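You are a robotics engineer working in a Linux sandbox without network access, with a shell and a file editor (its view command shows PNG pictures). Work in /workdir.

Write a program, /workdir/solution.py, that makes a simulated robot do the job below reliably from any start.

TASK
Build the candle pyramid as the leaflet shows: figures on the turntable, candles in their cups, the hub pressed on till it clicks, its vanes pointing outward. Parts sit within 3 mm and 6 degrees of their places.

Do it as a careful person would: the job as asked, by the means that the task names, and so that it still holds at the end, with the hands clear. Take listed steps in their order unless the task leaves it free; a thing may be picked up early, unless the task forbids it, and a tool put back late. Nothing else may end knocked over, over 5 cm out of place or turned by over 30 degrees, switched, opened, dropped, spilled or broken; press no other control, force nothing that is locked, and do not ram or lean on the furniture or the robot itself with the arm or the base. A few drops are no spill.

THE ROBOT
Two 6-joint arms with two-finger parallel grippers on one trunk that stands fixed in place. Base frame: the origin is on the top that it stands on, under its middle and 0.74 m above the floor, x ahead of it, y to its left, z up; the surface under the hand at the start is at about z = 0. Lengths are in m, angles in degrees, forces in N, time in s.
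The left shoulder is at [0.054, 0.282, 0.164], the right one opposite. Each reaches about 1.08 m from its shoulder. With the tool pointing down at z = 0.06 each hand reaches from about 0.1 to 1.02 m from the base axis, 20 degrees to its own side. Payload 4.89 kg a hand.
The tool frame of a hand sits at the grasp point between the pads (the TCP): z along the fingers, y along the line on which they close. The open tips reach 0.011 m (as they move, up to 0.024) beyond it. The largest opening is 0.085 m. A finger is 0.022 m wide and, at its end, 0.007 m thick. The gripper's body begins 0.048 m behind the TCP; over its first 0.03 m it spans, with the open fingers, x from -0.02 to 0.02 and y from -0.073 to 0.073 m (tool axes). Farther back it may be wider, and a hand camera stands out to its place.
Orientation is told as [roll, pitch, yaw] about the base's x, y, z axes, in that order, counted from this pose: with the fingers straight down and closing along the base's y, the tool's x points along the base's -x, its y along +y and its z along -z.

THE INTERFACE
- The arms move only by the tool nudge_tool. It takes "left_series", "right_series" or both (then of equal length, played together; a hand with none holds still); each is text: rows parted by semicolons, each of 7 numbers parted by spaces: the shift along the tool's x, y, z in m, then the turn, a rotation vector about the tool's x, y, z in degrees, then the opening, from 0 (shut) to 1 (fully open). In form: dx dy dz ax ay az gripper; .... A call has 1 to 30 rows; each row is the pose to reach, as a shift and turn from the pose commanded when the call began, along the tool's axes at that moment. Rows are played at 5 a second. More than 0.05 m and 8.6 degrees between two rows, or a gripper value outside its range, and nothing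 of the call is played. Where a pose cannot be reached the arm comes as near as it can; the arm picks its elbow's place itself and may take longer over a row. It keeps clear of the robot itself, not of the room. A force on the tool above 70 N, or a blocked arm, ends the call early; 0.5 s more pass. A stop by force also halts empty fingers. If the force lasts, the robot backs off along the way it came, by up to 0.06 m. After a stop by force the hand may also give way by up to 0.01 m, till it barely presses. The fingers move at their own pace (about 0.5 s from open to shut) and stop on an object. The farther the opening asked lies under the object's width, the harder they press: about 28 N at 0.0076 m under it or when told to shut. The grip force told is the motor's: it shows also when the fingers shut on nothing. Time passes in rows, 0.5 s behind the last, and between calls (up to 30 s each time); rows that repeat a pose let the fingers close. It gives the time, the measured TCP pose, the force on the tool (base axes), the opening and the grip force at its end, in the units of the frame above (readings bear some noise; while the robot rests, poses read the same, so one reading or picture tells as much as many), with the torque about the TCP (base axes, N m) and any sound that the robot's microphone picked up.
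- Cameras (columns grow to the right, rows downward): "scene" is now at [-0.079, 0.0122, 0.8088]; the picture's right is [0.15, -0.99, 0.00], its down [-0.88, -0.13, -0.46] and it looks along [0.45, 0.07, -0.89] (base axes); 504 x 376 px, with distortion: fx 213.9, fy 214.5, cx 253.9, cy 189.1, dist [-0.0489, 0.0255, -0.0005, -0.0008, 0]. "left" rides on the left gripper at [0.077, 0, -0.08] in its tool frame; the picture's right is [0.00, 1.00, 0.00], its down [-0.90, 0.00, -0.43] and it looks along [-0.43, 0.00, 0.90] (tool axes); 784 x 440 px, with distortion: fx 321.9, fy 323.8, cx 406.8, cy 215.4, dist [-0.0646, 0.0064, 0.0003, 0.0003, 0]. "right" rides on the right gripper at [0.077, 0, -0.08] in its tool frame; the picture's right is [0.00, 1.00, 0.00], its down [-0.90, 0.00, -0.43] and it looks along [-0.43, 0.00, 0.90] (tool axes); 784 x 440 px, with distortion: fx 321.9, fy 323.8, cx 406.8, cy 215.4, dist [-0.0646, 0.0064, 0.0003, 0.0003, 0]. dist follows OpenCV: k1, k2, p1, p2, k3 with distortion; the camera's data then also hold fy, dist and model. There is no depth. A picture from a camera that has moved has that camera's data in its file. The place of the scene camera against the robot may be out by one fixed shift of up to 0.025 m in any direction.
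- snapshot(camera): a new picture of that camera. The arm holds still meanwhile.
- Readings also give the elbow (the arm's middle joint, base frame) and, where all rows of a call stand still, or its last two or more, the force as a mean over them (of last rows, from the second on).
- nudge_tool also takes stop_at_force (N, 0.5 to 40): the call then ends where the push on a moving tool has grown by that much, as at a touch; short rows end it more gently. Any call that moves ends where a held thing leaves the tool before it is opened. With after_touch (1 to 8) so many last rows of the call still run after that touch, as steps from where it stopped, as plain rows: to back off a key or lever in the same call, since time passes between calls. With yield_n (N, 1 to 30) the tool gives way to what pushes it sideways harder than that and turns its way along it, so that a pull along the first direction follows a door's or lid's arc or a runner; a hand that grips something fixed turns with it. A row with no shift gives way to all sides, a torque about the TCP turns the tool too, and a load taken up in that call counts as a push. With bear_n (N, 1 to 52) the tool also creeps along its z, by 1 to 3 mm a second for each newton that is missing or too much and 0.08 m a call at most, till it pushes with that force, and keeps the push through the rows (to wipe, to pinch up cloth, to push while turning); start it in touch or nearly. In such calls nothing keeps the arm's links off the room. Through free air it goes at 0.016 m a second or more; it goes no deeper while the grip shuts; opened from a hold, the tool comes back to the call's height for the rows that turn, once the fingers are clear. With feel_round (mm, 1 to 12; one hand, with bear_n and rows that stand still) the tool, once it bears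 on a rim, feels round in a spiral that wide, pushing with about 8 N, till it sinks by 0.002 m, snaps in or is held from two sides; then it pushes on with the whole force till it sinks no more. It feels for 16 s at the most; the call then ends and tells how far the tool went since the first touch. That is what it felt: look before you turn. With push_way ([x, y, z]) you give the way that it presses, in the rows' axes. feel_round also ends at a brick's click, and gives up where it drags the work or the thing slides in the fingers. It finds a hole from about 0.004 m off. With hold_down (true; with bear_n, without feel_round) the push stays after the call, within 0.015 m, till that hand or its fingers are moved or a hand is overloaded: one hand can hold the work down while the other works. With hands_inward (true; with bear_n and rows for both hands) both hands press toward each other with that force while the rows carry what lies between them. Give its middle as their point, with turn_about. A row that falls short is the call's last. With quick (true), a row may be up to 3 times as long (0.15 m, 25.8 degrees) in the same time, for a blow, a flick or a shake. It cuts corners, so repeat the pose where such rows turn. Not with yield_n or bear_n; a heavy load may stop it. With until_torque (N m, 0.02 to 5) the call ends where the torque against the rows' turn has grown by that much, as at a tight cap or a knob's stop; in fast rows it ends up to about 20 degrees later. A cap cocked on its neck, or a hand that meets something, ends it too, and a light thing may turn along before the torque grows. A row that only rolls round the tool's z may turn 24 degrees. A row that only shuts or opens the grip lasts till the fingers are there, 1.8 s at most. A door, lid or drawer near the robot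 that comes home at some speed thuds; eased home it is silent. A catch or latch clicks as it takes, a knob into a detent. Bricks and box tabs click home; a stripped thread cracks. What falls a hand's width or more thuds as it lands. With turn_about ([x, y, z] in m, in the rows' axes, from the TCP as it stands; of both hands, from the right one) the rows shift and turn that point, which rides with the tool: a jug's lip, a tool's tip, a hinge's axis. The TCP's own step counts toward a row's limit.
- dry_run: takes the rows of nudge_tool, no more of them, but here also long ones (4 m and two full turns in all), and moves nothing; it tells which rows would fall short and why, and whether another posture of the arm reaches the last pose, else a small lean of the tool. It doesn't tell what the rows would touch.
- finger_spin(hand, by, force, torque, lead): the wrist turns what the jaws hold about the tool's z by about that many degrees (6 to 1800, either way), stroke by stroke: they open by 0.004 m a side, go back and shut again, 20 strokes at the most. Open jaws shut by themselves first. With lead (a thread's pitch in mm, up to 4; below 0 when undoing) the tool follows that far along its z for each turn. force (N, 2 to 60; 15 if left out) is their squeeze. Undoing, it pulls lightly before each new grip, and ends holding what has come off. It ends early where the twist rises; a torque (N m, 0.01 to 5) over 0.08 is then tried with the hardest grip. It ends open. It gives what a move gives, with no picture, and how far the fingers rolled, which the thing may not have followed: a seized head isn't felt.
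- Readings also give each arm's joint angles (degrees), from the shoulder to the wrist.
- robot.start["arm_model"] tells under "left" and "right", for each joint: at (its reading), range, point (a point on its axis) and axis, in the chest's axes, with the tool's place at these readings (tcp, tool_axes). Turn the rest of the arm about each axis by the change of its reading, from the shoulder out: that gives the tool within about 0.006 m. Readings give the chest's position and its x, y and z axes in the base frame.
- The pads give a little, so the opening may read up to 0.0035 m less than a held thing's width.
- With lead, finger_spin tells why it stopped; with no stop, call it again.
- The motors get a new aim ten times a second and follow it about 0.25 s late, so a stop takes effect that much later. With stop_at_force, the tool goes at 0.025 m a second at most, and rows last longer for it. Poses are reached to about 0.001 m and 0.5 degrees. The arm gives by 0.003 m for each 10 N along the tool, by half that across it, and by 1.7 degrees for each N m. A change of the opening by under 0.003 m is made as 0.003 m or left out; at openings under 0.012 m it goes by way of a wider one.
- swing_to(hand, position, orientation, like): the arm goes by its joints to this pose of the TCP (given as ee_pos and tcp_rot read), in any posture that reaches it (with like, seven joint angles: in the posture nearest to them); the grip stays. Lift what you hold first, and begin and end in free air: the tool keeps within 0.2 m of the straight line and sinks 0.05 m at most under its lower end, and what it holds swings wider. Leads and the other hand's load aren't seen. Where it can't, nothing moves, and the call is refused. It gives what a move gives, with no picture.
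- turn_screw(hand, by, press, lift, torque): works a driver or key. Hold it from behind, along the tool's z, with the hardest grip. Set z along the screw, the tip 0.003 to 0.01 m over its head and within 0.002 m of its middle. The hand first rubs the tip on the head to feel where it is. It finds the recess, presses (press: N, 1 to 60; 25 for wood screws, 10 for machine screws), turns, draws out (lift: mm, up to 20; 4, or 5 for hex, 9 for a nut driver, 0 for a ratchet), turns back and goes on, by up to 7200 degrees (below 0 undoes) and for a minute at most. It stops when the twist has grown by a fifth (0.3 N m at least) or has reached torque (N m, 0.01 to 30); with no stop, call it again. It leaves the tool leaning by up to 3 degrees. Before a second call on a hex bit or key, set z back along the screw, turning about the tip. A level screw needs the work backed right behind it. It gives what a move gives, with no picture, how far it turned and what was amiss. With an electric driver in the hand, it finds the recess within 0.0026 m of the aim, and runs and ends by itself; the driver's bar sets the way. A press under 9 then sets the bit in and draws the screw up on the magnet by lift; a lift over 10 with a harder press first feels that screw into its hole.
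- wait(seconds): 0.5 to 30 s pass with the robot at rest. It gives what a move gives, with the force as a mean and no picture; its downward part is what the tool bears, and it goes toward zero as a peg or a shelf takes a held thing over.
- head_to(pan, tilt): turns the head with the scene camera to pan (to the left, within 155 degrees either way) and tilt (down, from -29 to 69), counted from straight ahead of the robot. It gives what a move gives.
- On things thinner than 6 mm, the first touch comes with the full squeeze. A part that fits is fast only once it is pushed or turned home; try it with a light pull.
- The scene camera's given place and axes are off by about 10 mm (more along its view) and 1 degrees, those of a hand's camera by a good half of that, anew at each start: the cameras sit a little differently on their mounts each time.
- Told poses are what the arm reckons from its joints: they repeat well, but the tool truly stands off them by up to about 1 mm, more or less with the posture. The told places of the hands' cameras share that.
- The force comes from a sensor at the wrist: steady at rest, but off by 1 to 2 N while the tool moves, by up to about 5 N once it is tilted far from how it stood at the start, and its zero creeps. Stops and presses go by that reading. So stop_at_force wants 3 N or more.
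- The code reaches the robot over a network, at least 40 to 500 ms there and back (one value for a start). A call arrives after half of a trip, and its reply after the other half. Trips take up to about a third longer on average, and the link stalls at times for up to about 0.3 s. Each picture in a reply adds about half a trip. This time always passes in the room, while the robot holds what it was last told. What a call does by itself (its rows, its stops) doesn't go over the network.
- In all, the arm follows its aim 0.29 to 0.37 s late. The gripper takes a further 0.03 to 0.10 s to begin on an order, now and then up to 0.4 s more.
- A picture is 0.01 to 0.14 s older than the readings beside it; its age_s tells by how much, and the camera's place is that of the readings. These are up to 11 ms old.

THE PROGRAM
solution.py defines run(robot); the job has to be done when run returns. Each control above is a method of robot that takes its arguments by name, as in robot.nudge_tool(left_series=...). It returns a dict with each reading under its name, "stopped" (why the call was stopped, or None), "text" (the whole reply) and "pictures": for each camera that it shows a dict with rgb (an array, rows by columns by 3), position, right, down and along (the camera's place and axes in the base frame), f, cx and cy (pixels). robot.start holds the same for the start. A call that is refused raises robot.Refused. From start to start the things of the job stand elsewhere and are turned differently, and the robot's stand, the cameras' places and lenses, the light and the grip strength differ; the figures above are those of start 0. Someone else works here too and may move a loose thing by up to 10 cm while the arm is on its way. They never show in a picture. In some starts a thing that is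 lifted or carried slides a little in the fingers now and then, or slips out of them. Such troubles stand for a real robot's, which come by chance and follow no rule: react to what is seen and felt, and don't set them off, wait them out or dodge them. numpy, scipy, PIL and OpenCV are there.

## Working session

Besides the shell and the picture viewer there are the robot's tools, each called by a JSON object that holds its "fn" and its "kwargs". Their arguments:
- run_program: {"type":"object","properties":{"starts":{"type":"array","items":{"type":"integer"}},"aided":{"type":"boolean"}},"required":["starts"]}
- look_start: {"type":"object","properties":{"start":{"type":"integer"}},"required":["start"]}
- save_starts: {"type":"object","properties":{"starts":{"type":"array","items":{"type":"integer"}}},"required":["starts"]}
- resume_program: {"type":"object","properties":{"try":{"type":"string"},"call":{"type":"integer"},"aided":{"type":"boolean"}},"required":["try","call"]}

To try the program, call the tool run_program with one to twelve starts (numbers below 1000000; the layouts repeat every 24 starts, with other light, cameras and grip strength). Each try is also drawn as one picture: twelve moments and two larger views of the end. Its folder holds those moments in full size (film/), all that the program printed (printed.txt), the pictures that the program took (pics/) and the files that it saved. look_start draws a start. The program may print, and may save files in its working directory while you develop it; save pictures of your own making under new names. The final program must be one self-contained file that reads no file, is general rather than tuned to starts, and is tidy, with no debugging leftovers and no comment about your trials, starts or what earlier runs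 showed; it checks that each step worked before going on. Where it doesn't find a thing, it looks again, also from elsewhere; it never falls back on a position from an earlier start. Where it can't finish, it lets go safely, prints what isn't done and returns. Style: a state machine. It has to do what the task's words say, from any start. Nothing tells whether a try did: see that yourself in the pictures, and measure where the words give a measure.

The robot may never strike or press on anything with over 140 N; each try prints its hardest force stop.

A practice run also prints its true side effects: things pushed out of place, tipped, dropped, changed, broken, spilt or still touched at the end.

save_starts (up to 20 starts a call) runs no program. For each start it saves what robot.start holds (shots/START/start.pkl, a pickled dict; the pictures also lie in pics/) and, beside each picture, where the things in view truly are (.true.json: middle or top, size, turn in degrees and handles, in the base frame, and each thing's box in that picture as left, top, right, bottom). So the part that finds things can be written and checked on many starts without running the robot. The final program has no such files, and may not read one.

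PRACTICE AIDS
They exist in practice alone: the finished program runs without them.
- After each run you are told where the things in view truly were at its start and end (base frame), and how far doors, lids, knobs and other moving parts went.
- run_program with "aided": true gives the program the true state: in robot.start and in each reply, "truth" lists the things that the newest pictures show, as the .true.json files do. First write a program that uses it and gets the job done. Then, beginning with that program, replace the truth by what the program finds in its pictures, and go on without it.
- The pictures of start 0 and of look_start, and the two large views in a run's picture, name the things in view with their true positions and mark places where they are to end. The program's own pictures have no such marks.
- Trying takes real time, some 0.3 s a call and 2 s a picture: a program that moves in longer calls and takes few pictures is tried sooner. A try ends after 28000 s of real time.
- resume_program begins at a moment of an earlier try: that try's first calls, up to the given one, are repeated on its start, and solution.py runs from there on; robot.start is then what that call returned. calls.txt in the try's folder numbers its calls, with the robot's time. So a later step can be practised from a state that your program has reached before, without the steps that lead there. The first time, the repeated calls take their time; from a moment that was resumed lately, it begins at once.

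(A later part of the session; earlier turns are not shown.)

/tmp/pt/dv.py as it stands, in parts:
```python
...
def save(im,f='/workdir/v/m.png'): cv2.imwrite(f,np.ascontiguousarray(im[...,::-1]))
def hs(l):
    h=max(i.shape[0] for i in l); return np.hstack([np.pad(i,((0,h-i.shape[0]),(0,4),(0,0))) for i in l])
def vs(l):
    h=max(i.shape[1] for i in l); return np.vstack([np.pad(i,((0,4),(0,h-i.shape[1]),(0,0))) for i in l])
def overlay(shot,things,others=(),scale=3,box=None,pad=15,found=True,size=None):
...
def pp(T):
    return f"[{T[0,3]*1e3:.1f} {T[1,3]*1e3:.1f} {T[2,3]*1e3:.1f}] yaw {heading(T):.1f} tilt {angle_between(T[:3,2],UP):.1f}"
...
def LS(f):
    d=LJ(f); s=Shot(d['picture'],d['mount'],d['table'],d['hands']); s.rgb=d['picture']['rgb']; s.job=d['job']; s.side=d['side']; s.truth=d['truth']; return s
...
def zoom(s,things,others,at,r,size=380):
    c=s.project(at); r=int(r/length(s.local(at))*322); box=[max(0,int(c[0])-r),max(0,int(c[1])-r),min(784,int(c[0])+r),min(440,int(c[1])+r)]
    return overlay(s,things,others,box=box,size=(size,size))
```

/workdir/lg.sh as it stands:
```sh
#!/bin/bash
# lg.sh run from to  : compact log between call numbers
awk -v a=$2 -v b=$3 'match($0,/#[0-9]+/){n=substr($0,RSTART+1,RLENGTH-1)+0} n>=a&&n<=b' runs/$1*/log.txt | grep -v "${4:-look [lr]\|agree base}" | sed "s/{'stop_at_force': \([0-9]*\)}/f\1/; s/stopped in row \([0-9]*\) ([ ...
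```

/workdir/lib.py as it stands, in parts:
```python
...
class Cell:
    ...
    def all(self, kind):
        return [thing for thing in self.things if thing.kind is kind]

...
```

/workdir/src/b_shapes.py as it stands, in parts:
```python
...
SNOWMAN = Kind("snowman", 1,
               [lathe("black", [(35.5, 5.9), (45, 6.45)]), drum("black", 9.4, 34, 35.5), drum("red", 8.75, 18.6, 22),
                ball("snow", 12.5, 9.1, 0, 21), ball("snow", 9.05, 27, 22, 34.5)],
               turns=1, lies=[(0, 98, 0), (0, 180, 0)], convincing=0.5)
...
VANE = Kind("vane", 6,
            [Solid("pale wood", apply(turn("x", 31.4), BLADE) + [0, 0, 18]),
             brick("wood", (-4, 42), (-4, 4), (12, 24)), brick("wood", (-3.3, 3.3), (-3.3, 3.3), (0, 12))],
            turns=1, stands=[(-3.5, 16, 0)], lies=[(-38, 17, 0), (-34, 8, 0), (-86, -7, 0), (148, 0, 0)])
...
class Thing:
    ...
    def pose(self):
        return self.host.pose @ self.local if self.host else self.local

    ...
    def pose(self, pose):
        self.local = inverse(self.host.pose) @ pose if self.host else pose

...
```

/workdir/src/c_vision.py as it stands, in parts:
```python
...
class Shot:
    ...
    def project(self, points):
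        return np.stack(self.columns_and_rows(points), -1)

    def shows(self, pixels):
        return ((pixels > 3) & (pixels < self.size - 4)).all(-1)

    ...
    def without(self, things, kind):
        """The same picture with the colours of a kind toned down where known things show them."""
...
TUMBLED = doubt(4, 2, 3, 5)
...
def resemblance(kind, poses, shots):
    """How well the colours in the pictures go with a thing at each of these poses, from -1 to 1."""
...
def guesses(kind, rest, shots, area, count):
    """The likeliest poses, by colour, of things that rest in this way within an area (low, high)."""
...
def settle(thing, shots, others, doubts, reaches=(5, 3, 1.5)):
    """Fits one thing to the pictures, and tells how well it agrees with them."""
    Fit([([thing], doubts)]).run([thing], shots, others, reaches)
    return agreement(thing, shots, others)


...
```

```bash
cd /workdir; export OMP_NUM_THREADS=1; ./lg.sh 030_start101 770 800 'agree base\|[0-9]r  t' | cut -c1-150| head -20; grep "EXAMINED" runs/030_start101/log.txt | tail -10 | cut -c1-150; cat > t.py <<'EOF'
from dv import *
fs=[f for f in sorted(glob.glob('runs/030_start101/shot_*.pkl')) if int(f[-8:-4])>770]
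S=[LS(f) for f in [fs[0]]+fs[5:8]]
for s in S[:3]: print([(t['centre'],t['yaw'],t['tilt']) for t in s.truth if 'vane' in t['name']])
save(vs([hs([overlay(s,s.job.cell.all(VANE),s.job.cell.things,scale=1,box=[0,0,784,440]) for s in S[i:i+2]]) for i in (0,2)]))
EOF
python t.py
```

```text
#770 look r [439.6 -92.2 152.5] yaw 65.1 tilt 174.9 off aim [-0.3 -0.3 -0.3]
EXAMINED vane [407.2 -179.0 19.5] yaw 86.2 tilt 129.5 -> [('[407.1 -179.4 18.8] yaw 86.1 tilt 129.0', array([129.,  -1.,  86.]))]
APPROACH #770 vane real 2383 cpu 305
GRIP #775 vane real 2458 cpu 321
#776 look r [286.5 -341.9 116.5] yaw 179.1 tilt 163.8 off aim [ 0.1  0.3 -0.6]
agree vane 0.01 [237.1 -348.4 17.5] yaw -0.5 tilt 16.1
agree vane 0.10 [237.1 -348.4 17.5] yaw -0.5 tilt 16.1
PRINT GRIP: the vane is not where it was
RECOVER #776 vane real 2459 cpu 321
INSPECT #776 vane real 2459 cpu 321
#782 look r [154.4 -202.7 302.1] yaw -119.7 tilt 165.0 off aim [-0.9  0.8 -1.3]
#785 look r [322.6 -181.4 303.2] yaw -45.3 tilt 164.8 off aim [-0.1  0.  -0.1]
#790 look l [86.2 -83.1 302.9] yaw -180.0 tilt 165.0 off aim [ 0.3  0.2 -0.5]
#793 look l [322.6 14.2 303.5] yaw 45.0 tilt 165.2 off aim [-0.1 -0.6  0.1]
agree candle 0.54 [167.2 -136.1 15.9] yaw -111.9 tilt 0.0
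CHOOSE #793 vane real 2495 cpu 326
SEEK #793 vane real 2495 cpu 326
#798 look r [298.6 -347.9 255.8] yaw 179.9 tilt 160.2 off aim [ 0.1  0.2 -1. ]
EXAMINED vane [401.4 143.5 43.6] yaw -74.0 tilt 87.3 -> []
EXAMINED vane [417.6 151.3 12.6] yaw -91.9 tilt 87.8 -> []
EXAMINED vane [286.1 165.5 18.6] yaw 124.3 tilt 40.7 -> []
EXAMINED vane [296.9 194.7 1.9] yaw 135.6 tilt 62.7 -> []
EXAMINED vane [291.9 185.6 17.5] yaw 147.6 tilt 75.7 -> []
EXAMINED vane [158.8 267.2 23.2] yaw -21.5 tilt 129.8 -> []
EXAMINED vane [419.8 154.2 5.8] yaw -88.4 tilt 89.2 -> []
EXAMINED vane [419.8 154.2 5.8] yaw -88.4 tilt 89.2 -> []
EXAMINED vane [290.6 160.4 20.7] yaw 119.6 tilt 40.5 -> []
EXAMINED vane [405.0 -181.6 37.3] yaw 85.4 tilt 137.9 -> [('[440.1 -180.5 0.1] yaw 89.4 tilt 79.3', array([-79., -12.,  89.]))]
[([0.168, -0.047, 0.229], 148.0, 4), ([0.131, -0.126, 0.024], 4.0, 90), ([0.166, -0.114, 0.229], -152.0, 4), ([0.281, -0.118, 0.228], -32.0, 4), ([0.422, -0.13, 0.009], 86.0, 130)]
[([0.168, -0.047, 0.229], 148.0, 4), ([0.131, -0.126, 0.024], 4.0, 90), ([0.166, -0.114, 0.229], -152.0, 4), ([0.281, -0.118, 0.228], -32.0, 4), ([0.422, -0.13, 0.009], 86.0, 130)]
[([0.168, -0.047, 0.229], 148.0, 4), ([0.131, -0.126, 0.024], 4.0, 90), ([0.166, -0.114, 0.229], -152.0, 4), ([0.281, -0.118, 0.228], -32.0, 4), ([0.422, -0.13, 0.009], 86.0, 130)]
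```

View /workdir/v/m.png

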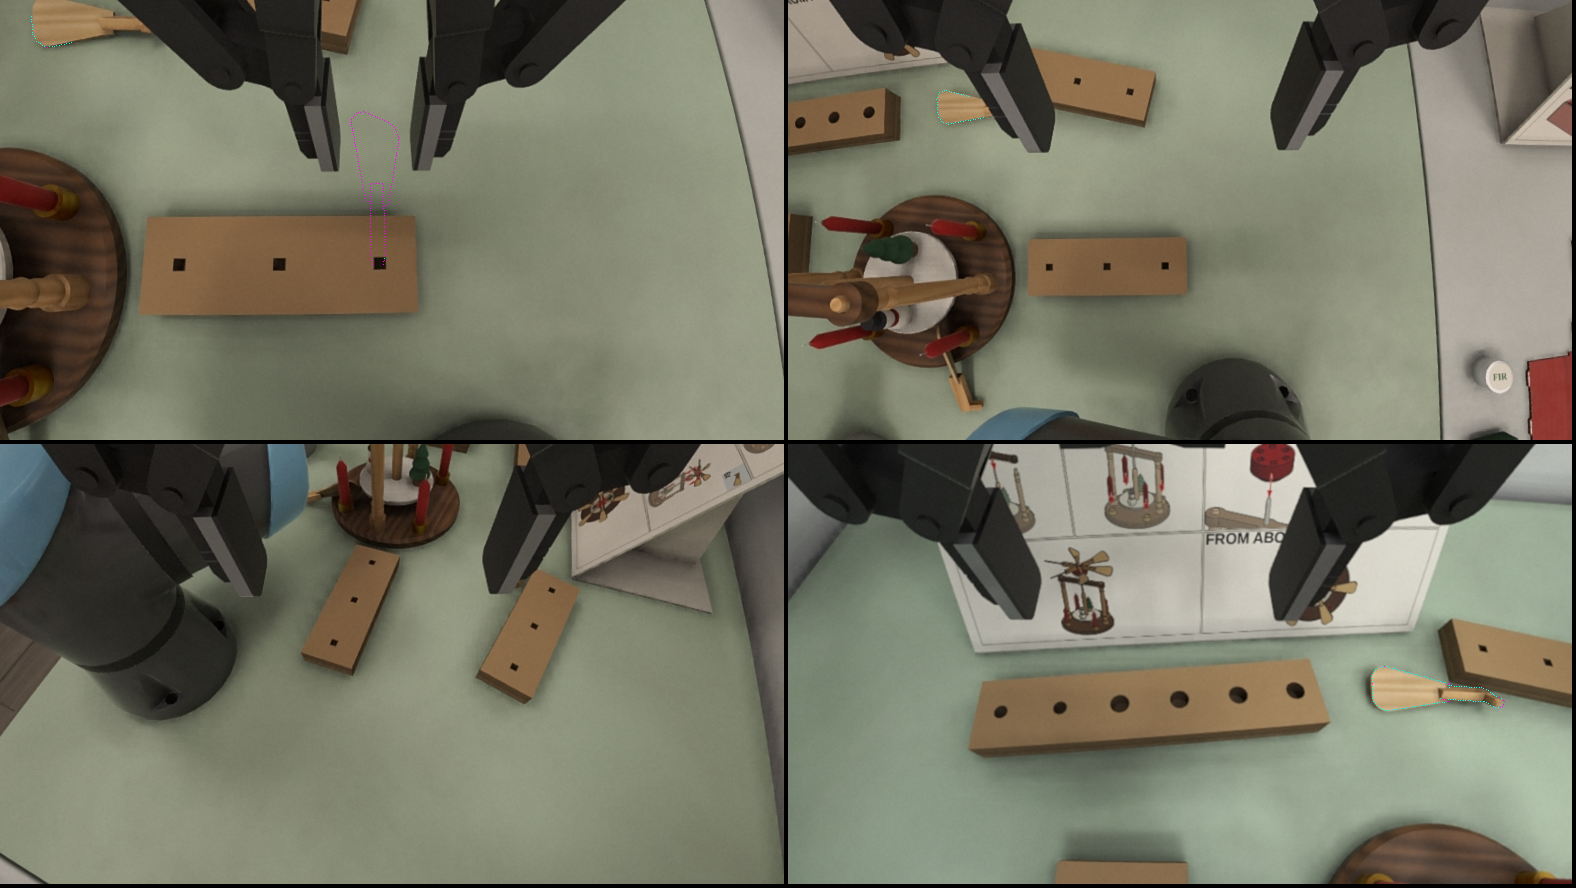

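```bash
cd /workdir; export OMP_NUM_THREADS=1; ls runs/030_start99/job*SEEK*; cat > t.py <<'EOF'
from dv import *
n=int(glob.glob('runs/030_start99/job*SEEK*')[0].split('_')[-2])
fs=[f for f in sorted(glob.glob('runs/030_start99/shot_*.pkl')) if int(f[-8:-4])>n]
S=[LS(f) for f in fs]; t=[t for t in S[0].truth if 'snow' in t['name']][0]; print(t,len(S))
at=np.array(t['centre']); c=S[0].job.cell
I=[]
for k in (2,3,6):
  shots=S[:k]; fresh=[s.without(c.things,SNOWMAN) for s in shots]
  for rest in SNOWMAN.lies[:1]:
    G=list(guesses(SNOWMAN,rest,fresh,c.area,3))+list(guesses(SNOWMAN,rest,fresh,at[:2]+np.array([[-.04],[.04]]),1))
    for g in G: print(k,pp(g.pose),resemblance(SNOWMAN,g.pose[None],fresh),settle(g,shots,c.things,TUMBLED,(6,4,3)),settle(g,shots,c.things,TUMBLED,(2,1.5)))
save(hs([zoom(s,[g],c.things,at,.09) for s in S if s.shows(s.project(at))][:5]))
EOF
python t.py
```

```text
runs/030_start99/job_0119_SEEK.pkl
{'name': 'snowman', 'centre': [0.26, 0.115, 0.011], 'size': [0.025, 0.025, 0.045], 'yaw': -23.0, 'tilt': 96, 'foot_top_z': [-0.006, 0.028]} 19
2 [444.3 -6.1 14.3] yaw 10.0 tilt 98.0 [0.4491] 0.0 0.0
2 [410.3 -16.6 14.3] yaw -132.0 tilt 98.0 [0.4239] 0.0 0.0
2 [432.2 8.4 14.3] yaw 81.0 tilt 98.0 [0.4195] 0.0 0.0
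2 [235.7 107.1 14.3] yaw -146.6 tilt 98.0 [0.3456] 0.12181290241113218 0.12610351474500353
3 [452.6 365.3 14.3] yaw -29.7 tilt 98.0 [0.4672] 0.0 0.0
3 [410.3 -16.6 14.3] yaw -132.0 tilt 98.0 [0.4357] 0.0 0.0
3 [444.3 -6.1 14.3] yaw 10.0 tilt 98.0 [0.4491] 0.0 0.0
3 [253.3 95.4 14.3] yaw -113.2 tilt 98.0 [0.3353] 0.6415069743403244 0.6500573757213074
6 [426.2 410.4 14.3] yaw 154.1 tilt 98.0 [0.4258] 0.0 0.0
6 [433.5 393.8 14.3] yaw -152.9 tilt 98.0 [0.3367] 0.0 0.0
6 [536.5 -122.7 14.3] yaw 114.4 tilt 98.0 [0.3485] 0.4495579539815887 0.39689338660069456
6 [246.6 100.5 14.3] yaw -127.8 tilt 98.0 [0.3549] 0.7169720793882325 0.7114370550871447
```

View /workdir/v/m.png

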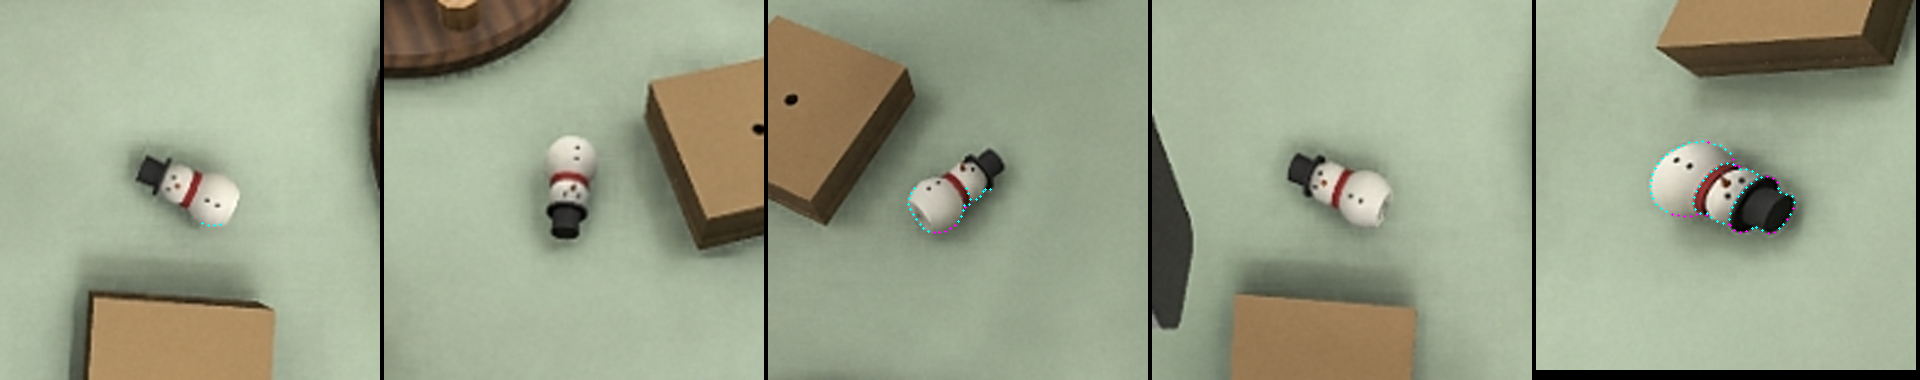

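```bash
cd /workdir; ls; wc -l src/*; cat src/j_job.py
```

```text
__pycache__
build.sh
cal0.npy
cal0.py
conv.py
dev.sh
devlib.py
drop.off
dv.py
exp1.txt
final_031.py
gs.py
harness.py
inv.py
kin.py
lg.sh
lib.py
mont.py
pics
pk.py
plan_test.py
pm.py
pt.sh
runs
shapefit.py
shots
sl.py
slide_test.py
solution.py
src
src_028
src_031
st.sh
start0
sub.py
t.py
t2.py
t3.py
t4.py
t5.py
t6.py
t7.py
t8.py
t9.py
tips.py
top.py
v
vis0.py
vw
why.py
  134 src/a_geometry.py
  212 src/b_shapes.py
  482 src/c_vision.py
   89 src/d_kinematics.py
   93 src/e_arm.py
  138 src/f_room.py
  274 src/g_cell.py
  172 src/h_steps.py
  314 src/j_job.py
 1908 total
# ---------------------------------------------------------------- the job

MOST_SETBACKS, MOST_USES = 12, 3
TOUCH, NUDGE, HARDEST = 4, 10, 40
OVER_RIM, SEATED, POST_TENON = 0.003, 0.0015, 0.016
FEELERS = np.array([(0, 0), (0, 0), (0, 0.8), (0, -0.8), (0.8, 0), (-0.8, 0)]) * MM


class State(enum.Enum):
    SURVEY = enum.auto()
    CHOOSE = enum.auto()
    SEEK = enum.auto()
    STUDY = enum.auto()
    APPROACH = enum.auto()
    GRIP = enum.auto()
    CARRY = enum.auto()
    LINE_UP = enum.auto()
    ENTER = enum.auto()
    BACK_OUT = enum.auto()
    THREAD = enum.auto()
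    INSERT = enum.auto()
    RELEASE = enum.auto()
    PRESS = enum.auto()
    CHECK = enum.auto()
    RECOVER = enum.auto()
    INSPECT = enum.auto()
    SET_DOWN = enum.auto()
    FINISH = enum.auto()
    DONE = enum.auto()


class Job:
    """The state machine. Each state has the method of its name, which returns the next state."""

    def __init__(self, robot):
        self.robot, self.cell, self.steps = robot, Cell(robot), leaflet_steps()
        self.state = State.SURVEY
        self.step = self.part = self.grasp = self.origin = self.rim = self.entry = None
        self.last_seen = np.r_[SURE_TABLE.mean(0), 0.0]
        self.misses = 0
        self.setbacks = collections.Counter()

    def advance(self):
        try:
            self.state = getattr(self, self.state.name.lower())()
        except (Setback, self.robot.Refused) as setback:
            print(f"{self.state.name}: {setback}")
            self.setbacks[self.step] += 1
            onward = State.RECOVER if self.setbacks[self.step] < MOST_SETBACKS else State.SET_DOWN
            self.state = {State.SET_DOWN: State.FINISH, State.FINISH: State.DONE}.get(self.state, onward)

    @property
    def arm(self):
        return self.grasp.arm

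    @property
    def holding(self):
        return any(self.cell.load(arm) for arm in self.cell.arms)

    @property
    def clicked(self):
        return "snap" in self.arm.heard or "click" in self.arm.heard

    def survey(self):
        self.cell.survey()
        return State.CHOOSE

    def choose(self):
        self.step = next((step for step in self.steps if not step.part), None)
        if not self.step:
            return State.INSPECT
        return State.SEEK if self.cell.missing(PARTS) else State.STUDY

    def seek(self):
        self.cell.seek(PARTS, self.last_seen * [1, 1, 0])
        return State.STUDY if self.cell.loose(self.step.kind) else State.FINISH

    def study(self):
        """The snowman is to look outward, and his face shows only from nearby."""
        self.part = self.cell.loose(self.step.kind)[0]
        if self.part.kind is SNOWMAN and not self.cell.study_face(self.part):
            self.lose_sight()
            raise Setback("the snowman's face is not seen")
        return State.APPROACH

    def approach(self):
        cell = self.cell
        cell.park_both()
        for self.part in self.most_urgent_first():
            ways = self.step.ways_to_take(cell, self.part, self.setbacks[self.step] // 2)
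            for self.grasp in itertools.islice(ways, 20):
                tool = self.part.pose @ self.grasp.pick
                self.arm.open_to(self.grasp.opening)
                if cell.travel(self.arm, shifted(tool, self.grasp.way, STANDOFF), BARE, lambda goal: raised(tool, 0.0, LIFT)):
                    return State.GRIP
        raise Setback(f"there is no way to take the {self.step.kind.name}")

    def grip(self):
        cell, arm, part = self.cell, self.arm, self.part
        for ahead in ((STANDOFF, 0.0), (0.0,)):
            shots = [cell.look(arm)]
            settle(part, shots, cell.things, doubt(4, 0.3, 1, 5), (8, 5, 3, 1.5))
            if agreement(part, shots, cell.things, trust=1.5) < 0.8 * part.kind.convincing:
                self.lose_sight()
                raise Setback(f"the {part.kind.name} is not where it was")
            if not arm.slide(*shifted(part.pose @ self.grasp.pick, self.grasp.way, *ahead)):
                self.lose_sight()
                raise Setback("the fingers met something")
        arm.open_to(0.0)
        if not 0.6 * self.grasp.width < arm.width < self.grasp.width + 0.004:
            self.lose_sight()
            raise Setback(f"the fingers shut to {arm.width / MM:.1f} mm")
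        self.origin, arm.heard = part.pose, ""
        part.host, part.local = arm, inverse(self.grasp.tool)
        if not arm.slide(*raised(arm.aim, LIFT)):
            raise Setback(f"the {part.kind.name} does not come away")
        return State.CARRY if self.grasp.stopover is None else State.SET_DOWN

    def carry(self):
        cell, arm, step = self.cell, self.arm, self.step
        self.grasp.uses += 1
        cell.park(cell.other(arm))
        room, height = cell.room(arm), step.depth + HOVER
        tools = self.tool_for(step.seats(cell))
        costs = [step.placing_cost(room, tool, self.grasp.width) for tool in tools]
        goals = [raised(tools[index], height)[0] for index in np.argsort(costs) if costs[index] < np.inf]
        if not cell.travel(arm, goals, BARE, lambda goal: raised(goal, -height)):
            raise Setback("there is no way to the seat")
        if not cell.watch(arm, self.part, step.seat(cell), step.working_poses(*raised(arm.pose, -height))):
            raise Setback("there is no place to watch from")
        self.misses, self.rim = 0, step.depth
        return State.LINE_UP

    def line_up(self):
        """Brings the part to just over the rim. The last bit is made by a tilt, which the arm does more finely."""
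        arm, tilts = self.arm, self.part.kind is not CROSSBAR
        for near in np.linspace(0.8 if tilts else 0.45, 1.3, 7) * MM:
            self.measure(may_have_slid=True)
            goal = self.over_seat(self.rim) @ shift(*FEELERS[self.misses], OVER_RIM)
            miss = difference(self.part.pose, goal)
            if length(miss[:2]) < near and abs(miss[2]) < 1.5 * MM and length(miss[3:]) < near * (40 if tilts else 20):
                lever = self.part.pose[:3, 3] - arm.pose[:3, 3]
                tilt = np.cross(lever, miss[:3] * [1, 1, 0]) / (lever @ lever) * tilts
                self.entry = motion(np.r_[0, 0, 0, tilt], arm.aim[:3, 3]) @ arm.aim
                return State.ENTER
            if not arm.slide(*raised(self.tool_for(goal), max(0.0, -miss[2]), 0.0), force=TOUCH):
                break
        raise Setback(f"the {self.part.kind.name} does not line up")

    def enter(self):
        """Lowers the part past the rim. A crossbar that is caught at one end tips in the fingers unfelt."""
        if not self.arm.slide(*raised(self.entry, 0.0, -2 * OVER_RIM), pace=MM, force=TOUCH):
            return State.BACK_OUT
        if self.part.kind is not CROSSBAR:
            return State.INSERT
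        if self.rim > POST_TENON:
            return State.THREAD
        self.measure()
        return State.INSERT if angle_between(self.part.pose[:3, 2], UP) < 1.5 else State.BACK_OUT

    def back_out(self):
        self.arm.slide(self.entry)
        self.misses += 1
        if self.misses == len(FEELERS):
            raise Setback(f"the {self.part.kind.name} does not go in")
        return State.LINE_UP

    def thread(self):
        """Slides the crossbar down the axle to just over the posts."""
        if not self.arm.slide(self.tool_for(self.over_seat(POST_TENON + OVER_RIM)), pace=2 * MM, force=TOUCH):
            return State.BACK_OUT
        self.misses, self.rim = 0, POST_TENON
        return State.LINE_UP

    def insert(self):
        arm, slack = self.arm, SEATED * (2 if self.step.push else 1)
        arm.slide(self.tool_for(self.over_seat(-0.003)), pace=MM, force=TOUCH)
        if self.height() > slack:
            arm.slide(*raised(arm.aim, -self.height() - 0.005), pace=MM, force=NUDGE)
        self.measure()
        return State.RELEASE if self.height() < slack else State.BACK_OUT

    def release(self):
        self.let_go()
        return State.PRESS if self.step.push else State.CHECK

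    def press(self):
        """Presses on the middle of the part with the tips of the shut fingers, until it clicks."""
        arm = self.arm
        self.measure()
        top = point(self.part.pose, self.part.kind.corners.max(0) * UP)
        tools = [tool_pose(top + (finger_tip(0) + 10) * MM * UP, heading(arm.pose) + yaw) for yaw in (180, 135, 225, 0)]
        arm.open_to(0.0)
        if not self.step.is_seated(self.cell, self.part) or not self.cell.travel(arm, tools, BARE):
            raise Setback(f"the {self.part.kind.name} cannot be pressed as it sits")
        above = arm.aim
        for force in (self.step.push, HARDEST):
            arm.slide(*raised(above, -0.012 - force * 0.4 * MM), pace=MM, force=force)
            arm.slide(above, force=HARDEST)
            if self.clicked:
                arm.slide(*raised(above, 0.04))
                return State.CHECK
        raise Setback(f"the {self.part.kind.name} does not click")

    def check(self):
        self.measure()
        if not self.step.is_seated(self.cell, self.part):
            raise Setback(f"the {self.part.kind.name} does not sit right")
        self.step.complete(self.cell, self.part)
        return State.CHOOSE

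    def recover(self):
        cell = self.cell
        if self.holding:
            self.arm.open_to(0.0)
            if self.arm.width < 0.003:
                print(f"The {self.part.kind.name} has slipped out.")
                self.lose_sight()
        for arm in cell.arms:
            cell.withdraw(arm)
        return State.SURVEY if cell.floor else State.INSPECT

    def inspect(self):
        """Looks over all that is built, and opens the steps again whose parts are not in their places."""
        cell = self.cell
        cell.review()
        for step in self.steps:
            if step.part and not (step.part in cell.things and step.is_seated(cell, step.part)):
                print(f"The {step.kind.name} is no longer in its place.")
                step.part.attach(None)
                step.part = None
        if self.step and not self.step.part and self.part in cell.loose(self.step.kind) and cell.all(self.step.host):
            if self.clicked if self.step.push else self.step.is_seated(cell, self.part):
                self.step.complete(cell, self.part)
        due = next((step for step in self.steps if not step.part), None)
        if self.holding:
            usable = due is self.step and self.grasp.stopover is None and self.grasp.uses < MOST_USES
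            return State.CARRY if usable else State.SET_DOWN
        return State.CHOOSE if due else State.FINISH

    def set_down(self):
        """Lays a held part down at its stopover or where it was taken from, or else on a free spot."""
        cell = self.cell
        if self.holding:
            arm, pose = self.arm, self.origin if self.grasp.stopover is None else self.grasp.stopover
            poses = [pose] + [shift(*spot - pose[:2, 3]) @ pose for spot in cell.free_spots(self.part)]
            cell.withdraw(arm)
            cell.park(cell.other(arm))
            cell.travel(arm, (goal for each in poses for goal in raised(self.tool_for(each), 0.04, 0.1)), BARE)
            lowest = raised(arm.aim, (self.tool_for(pose) - arm.aim)[2, 3] - MM)[0]
            if arm.slide(*raised(lowest, 2 * DROP), force=TOUCH):
                arm.slide(lowest, pace=MM, force=TOUCH)
            self.let_go()
            self.lose_sight()
            self.setbacks[self.step] += 1
        return State.CHOOSE if self.setbacks[self.step] < MOST_SETBACKS else State.FINISH

    def finish(self):
        left = [step.kind.name for step in self.steps if not step.part]
        print(f"Not in place: {', '.join(left)}." if left else "The pyramid is built.")
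        for arm in self.cell.arms:
            self.cell.withdraw(arm)
        self.cell.park_both()
        return State.DONE

    # What the states share.

    def most_urgent_first(self):
        """The parts that suit the step: first any that is in the way, then the hardest to take as the last of them."""
        parts = self.cell.loose(self.step.kind)
        *sooner, last = [step for step in self.steps if step.kind is self.step.kind and not step.part]
        later = copy.copy(self.cell)
        later.things = [thing for thing in later.things if thing not in parts]
        later.things += [Thing(step.kind, step.seat(later)) for step in sooner]
        if sooner:
            parts.sort(key=lambda part: last.ease(later.rooms(), part, last.seats(later)))
        return sorted(parts, key=self.cell.is_over_base, reverse=True)

    def measure(self, may_have_slid=False):
        """Fits the part and all that is built to a picture from each hand."""
        cell, part = self.cell, self.part
        shots = [cell.look(arm) for arm in cell.arms]
        for gone in cell.track(shots, [part]):
            raise Setback(f"the {gone.kind.name} is not where it was")
        if may_have_slid:
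            find_slid(part, self.arm.pose, shots, cell.things)
        if part.kind is SNOWMAN:
            find_face(part, shots, cell.things, 25, 4.5)
        if agreement(part, shots, cell.things) < 0.6 * part.kind.convincing:
            raise Setback(f"the {part.kind.name} is not where it should be")

    def let_go(self):
        self.part.attach(None)
        self.arm.open_to(self.arm.width + RELEASE_SPARE)
        self.arm.slide(*backed_off(self.arm.aim, STANDOFF))

    def lose_sight(self):
        self.last_seen = self.part.middle
        self.cell.forget(self.part)

    def tool_for(self, pose):
        return pose @ inverse(self.part.local)

    def height(self):
        return (self.part.pose - self.step.seat(self.cell))[2, 3]

    def over_seat(self, height):
        return self.step.seat_for(self.cell, self.part) @ shift(z=height)


def run(robot):
    job = Job(robot)
    while job.state is not State.DONE:
        job.advance()
```

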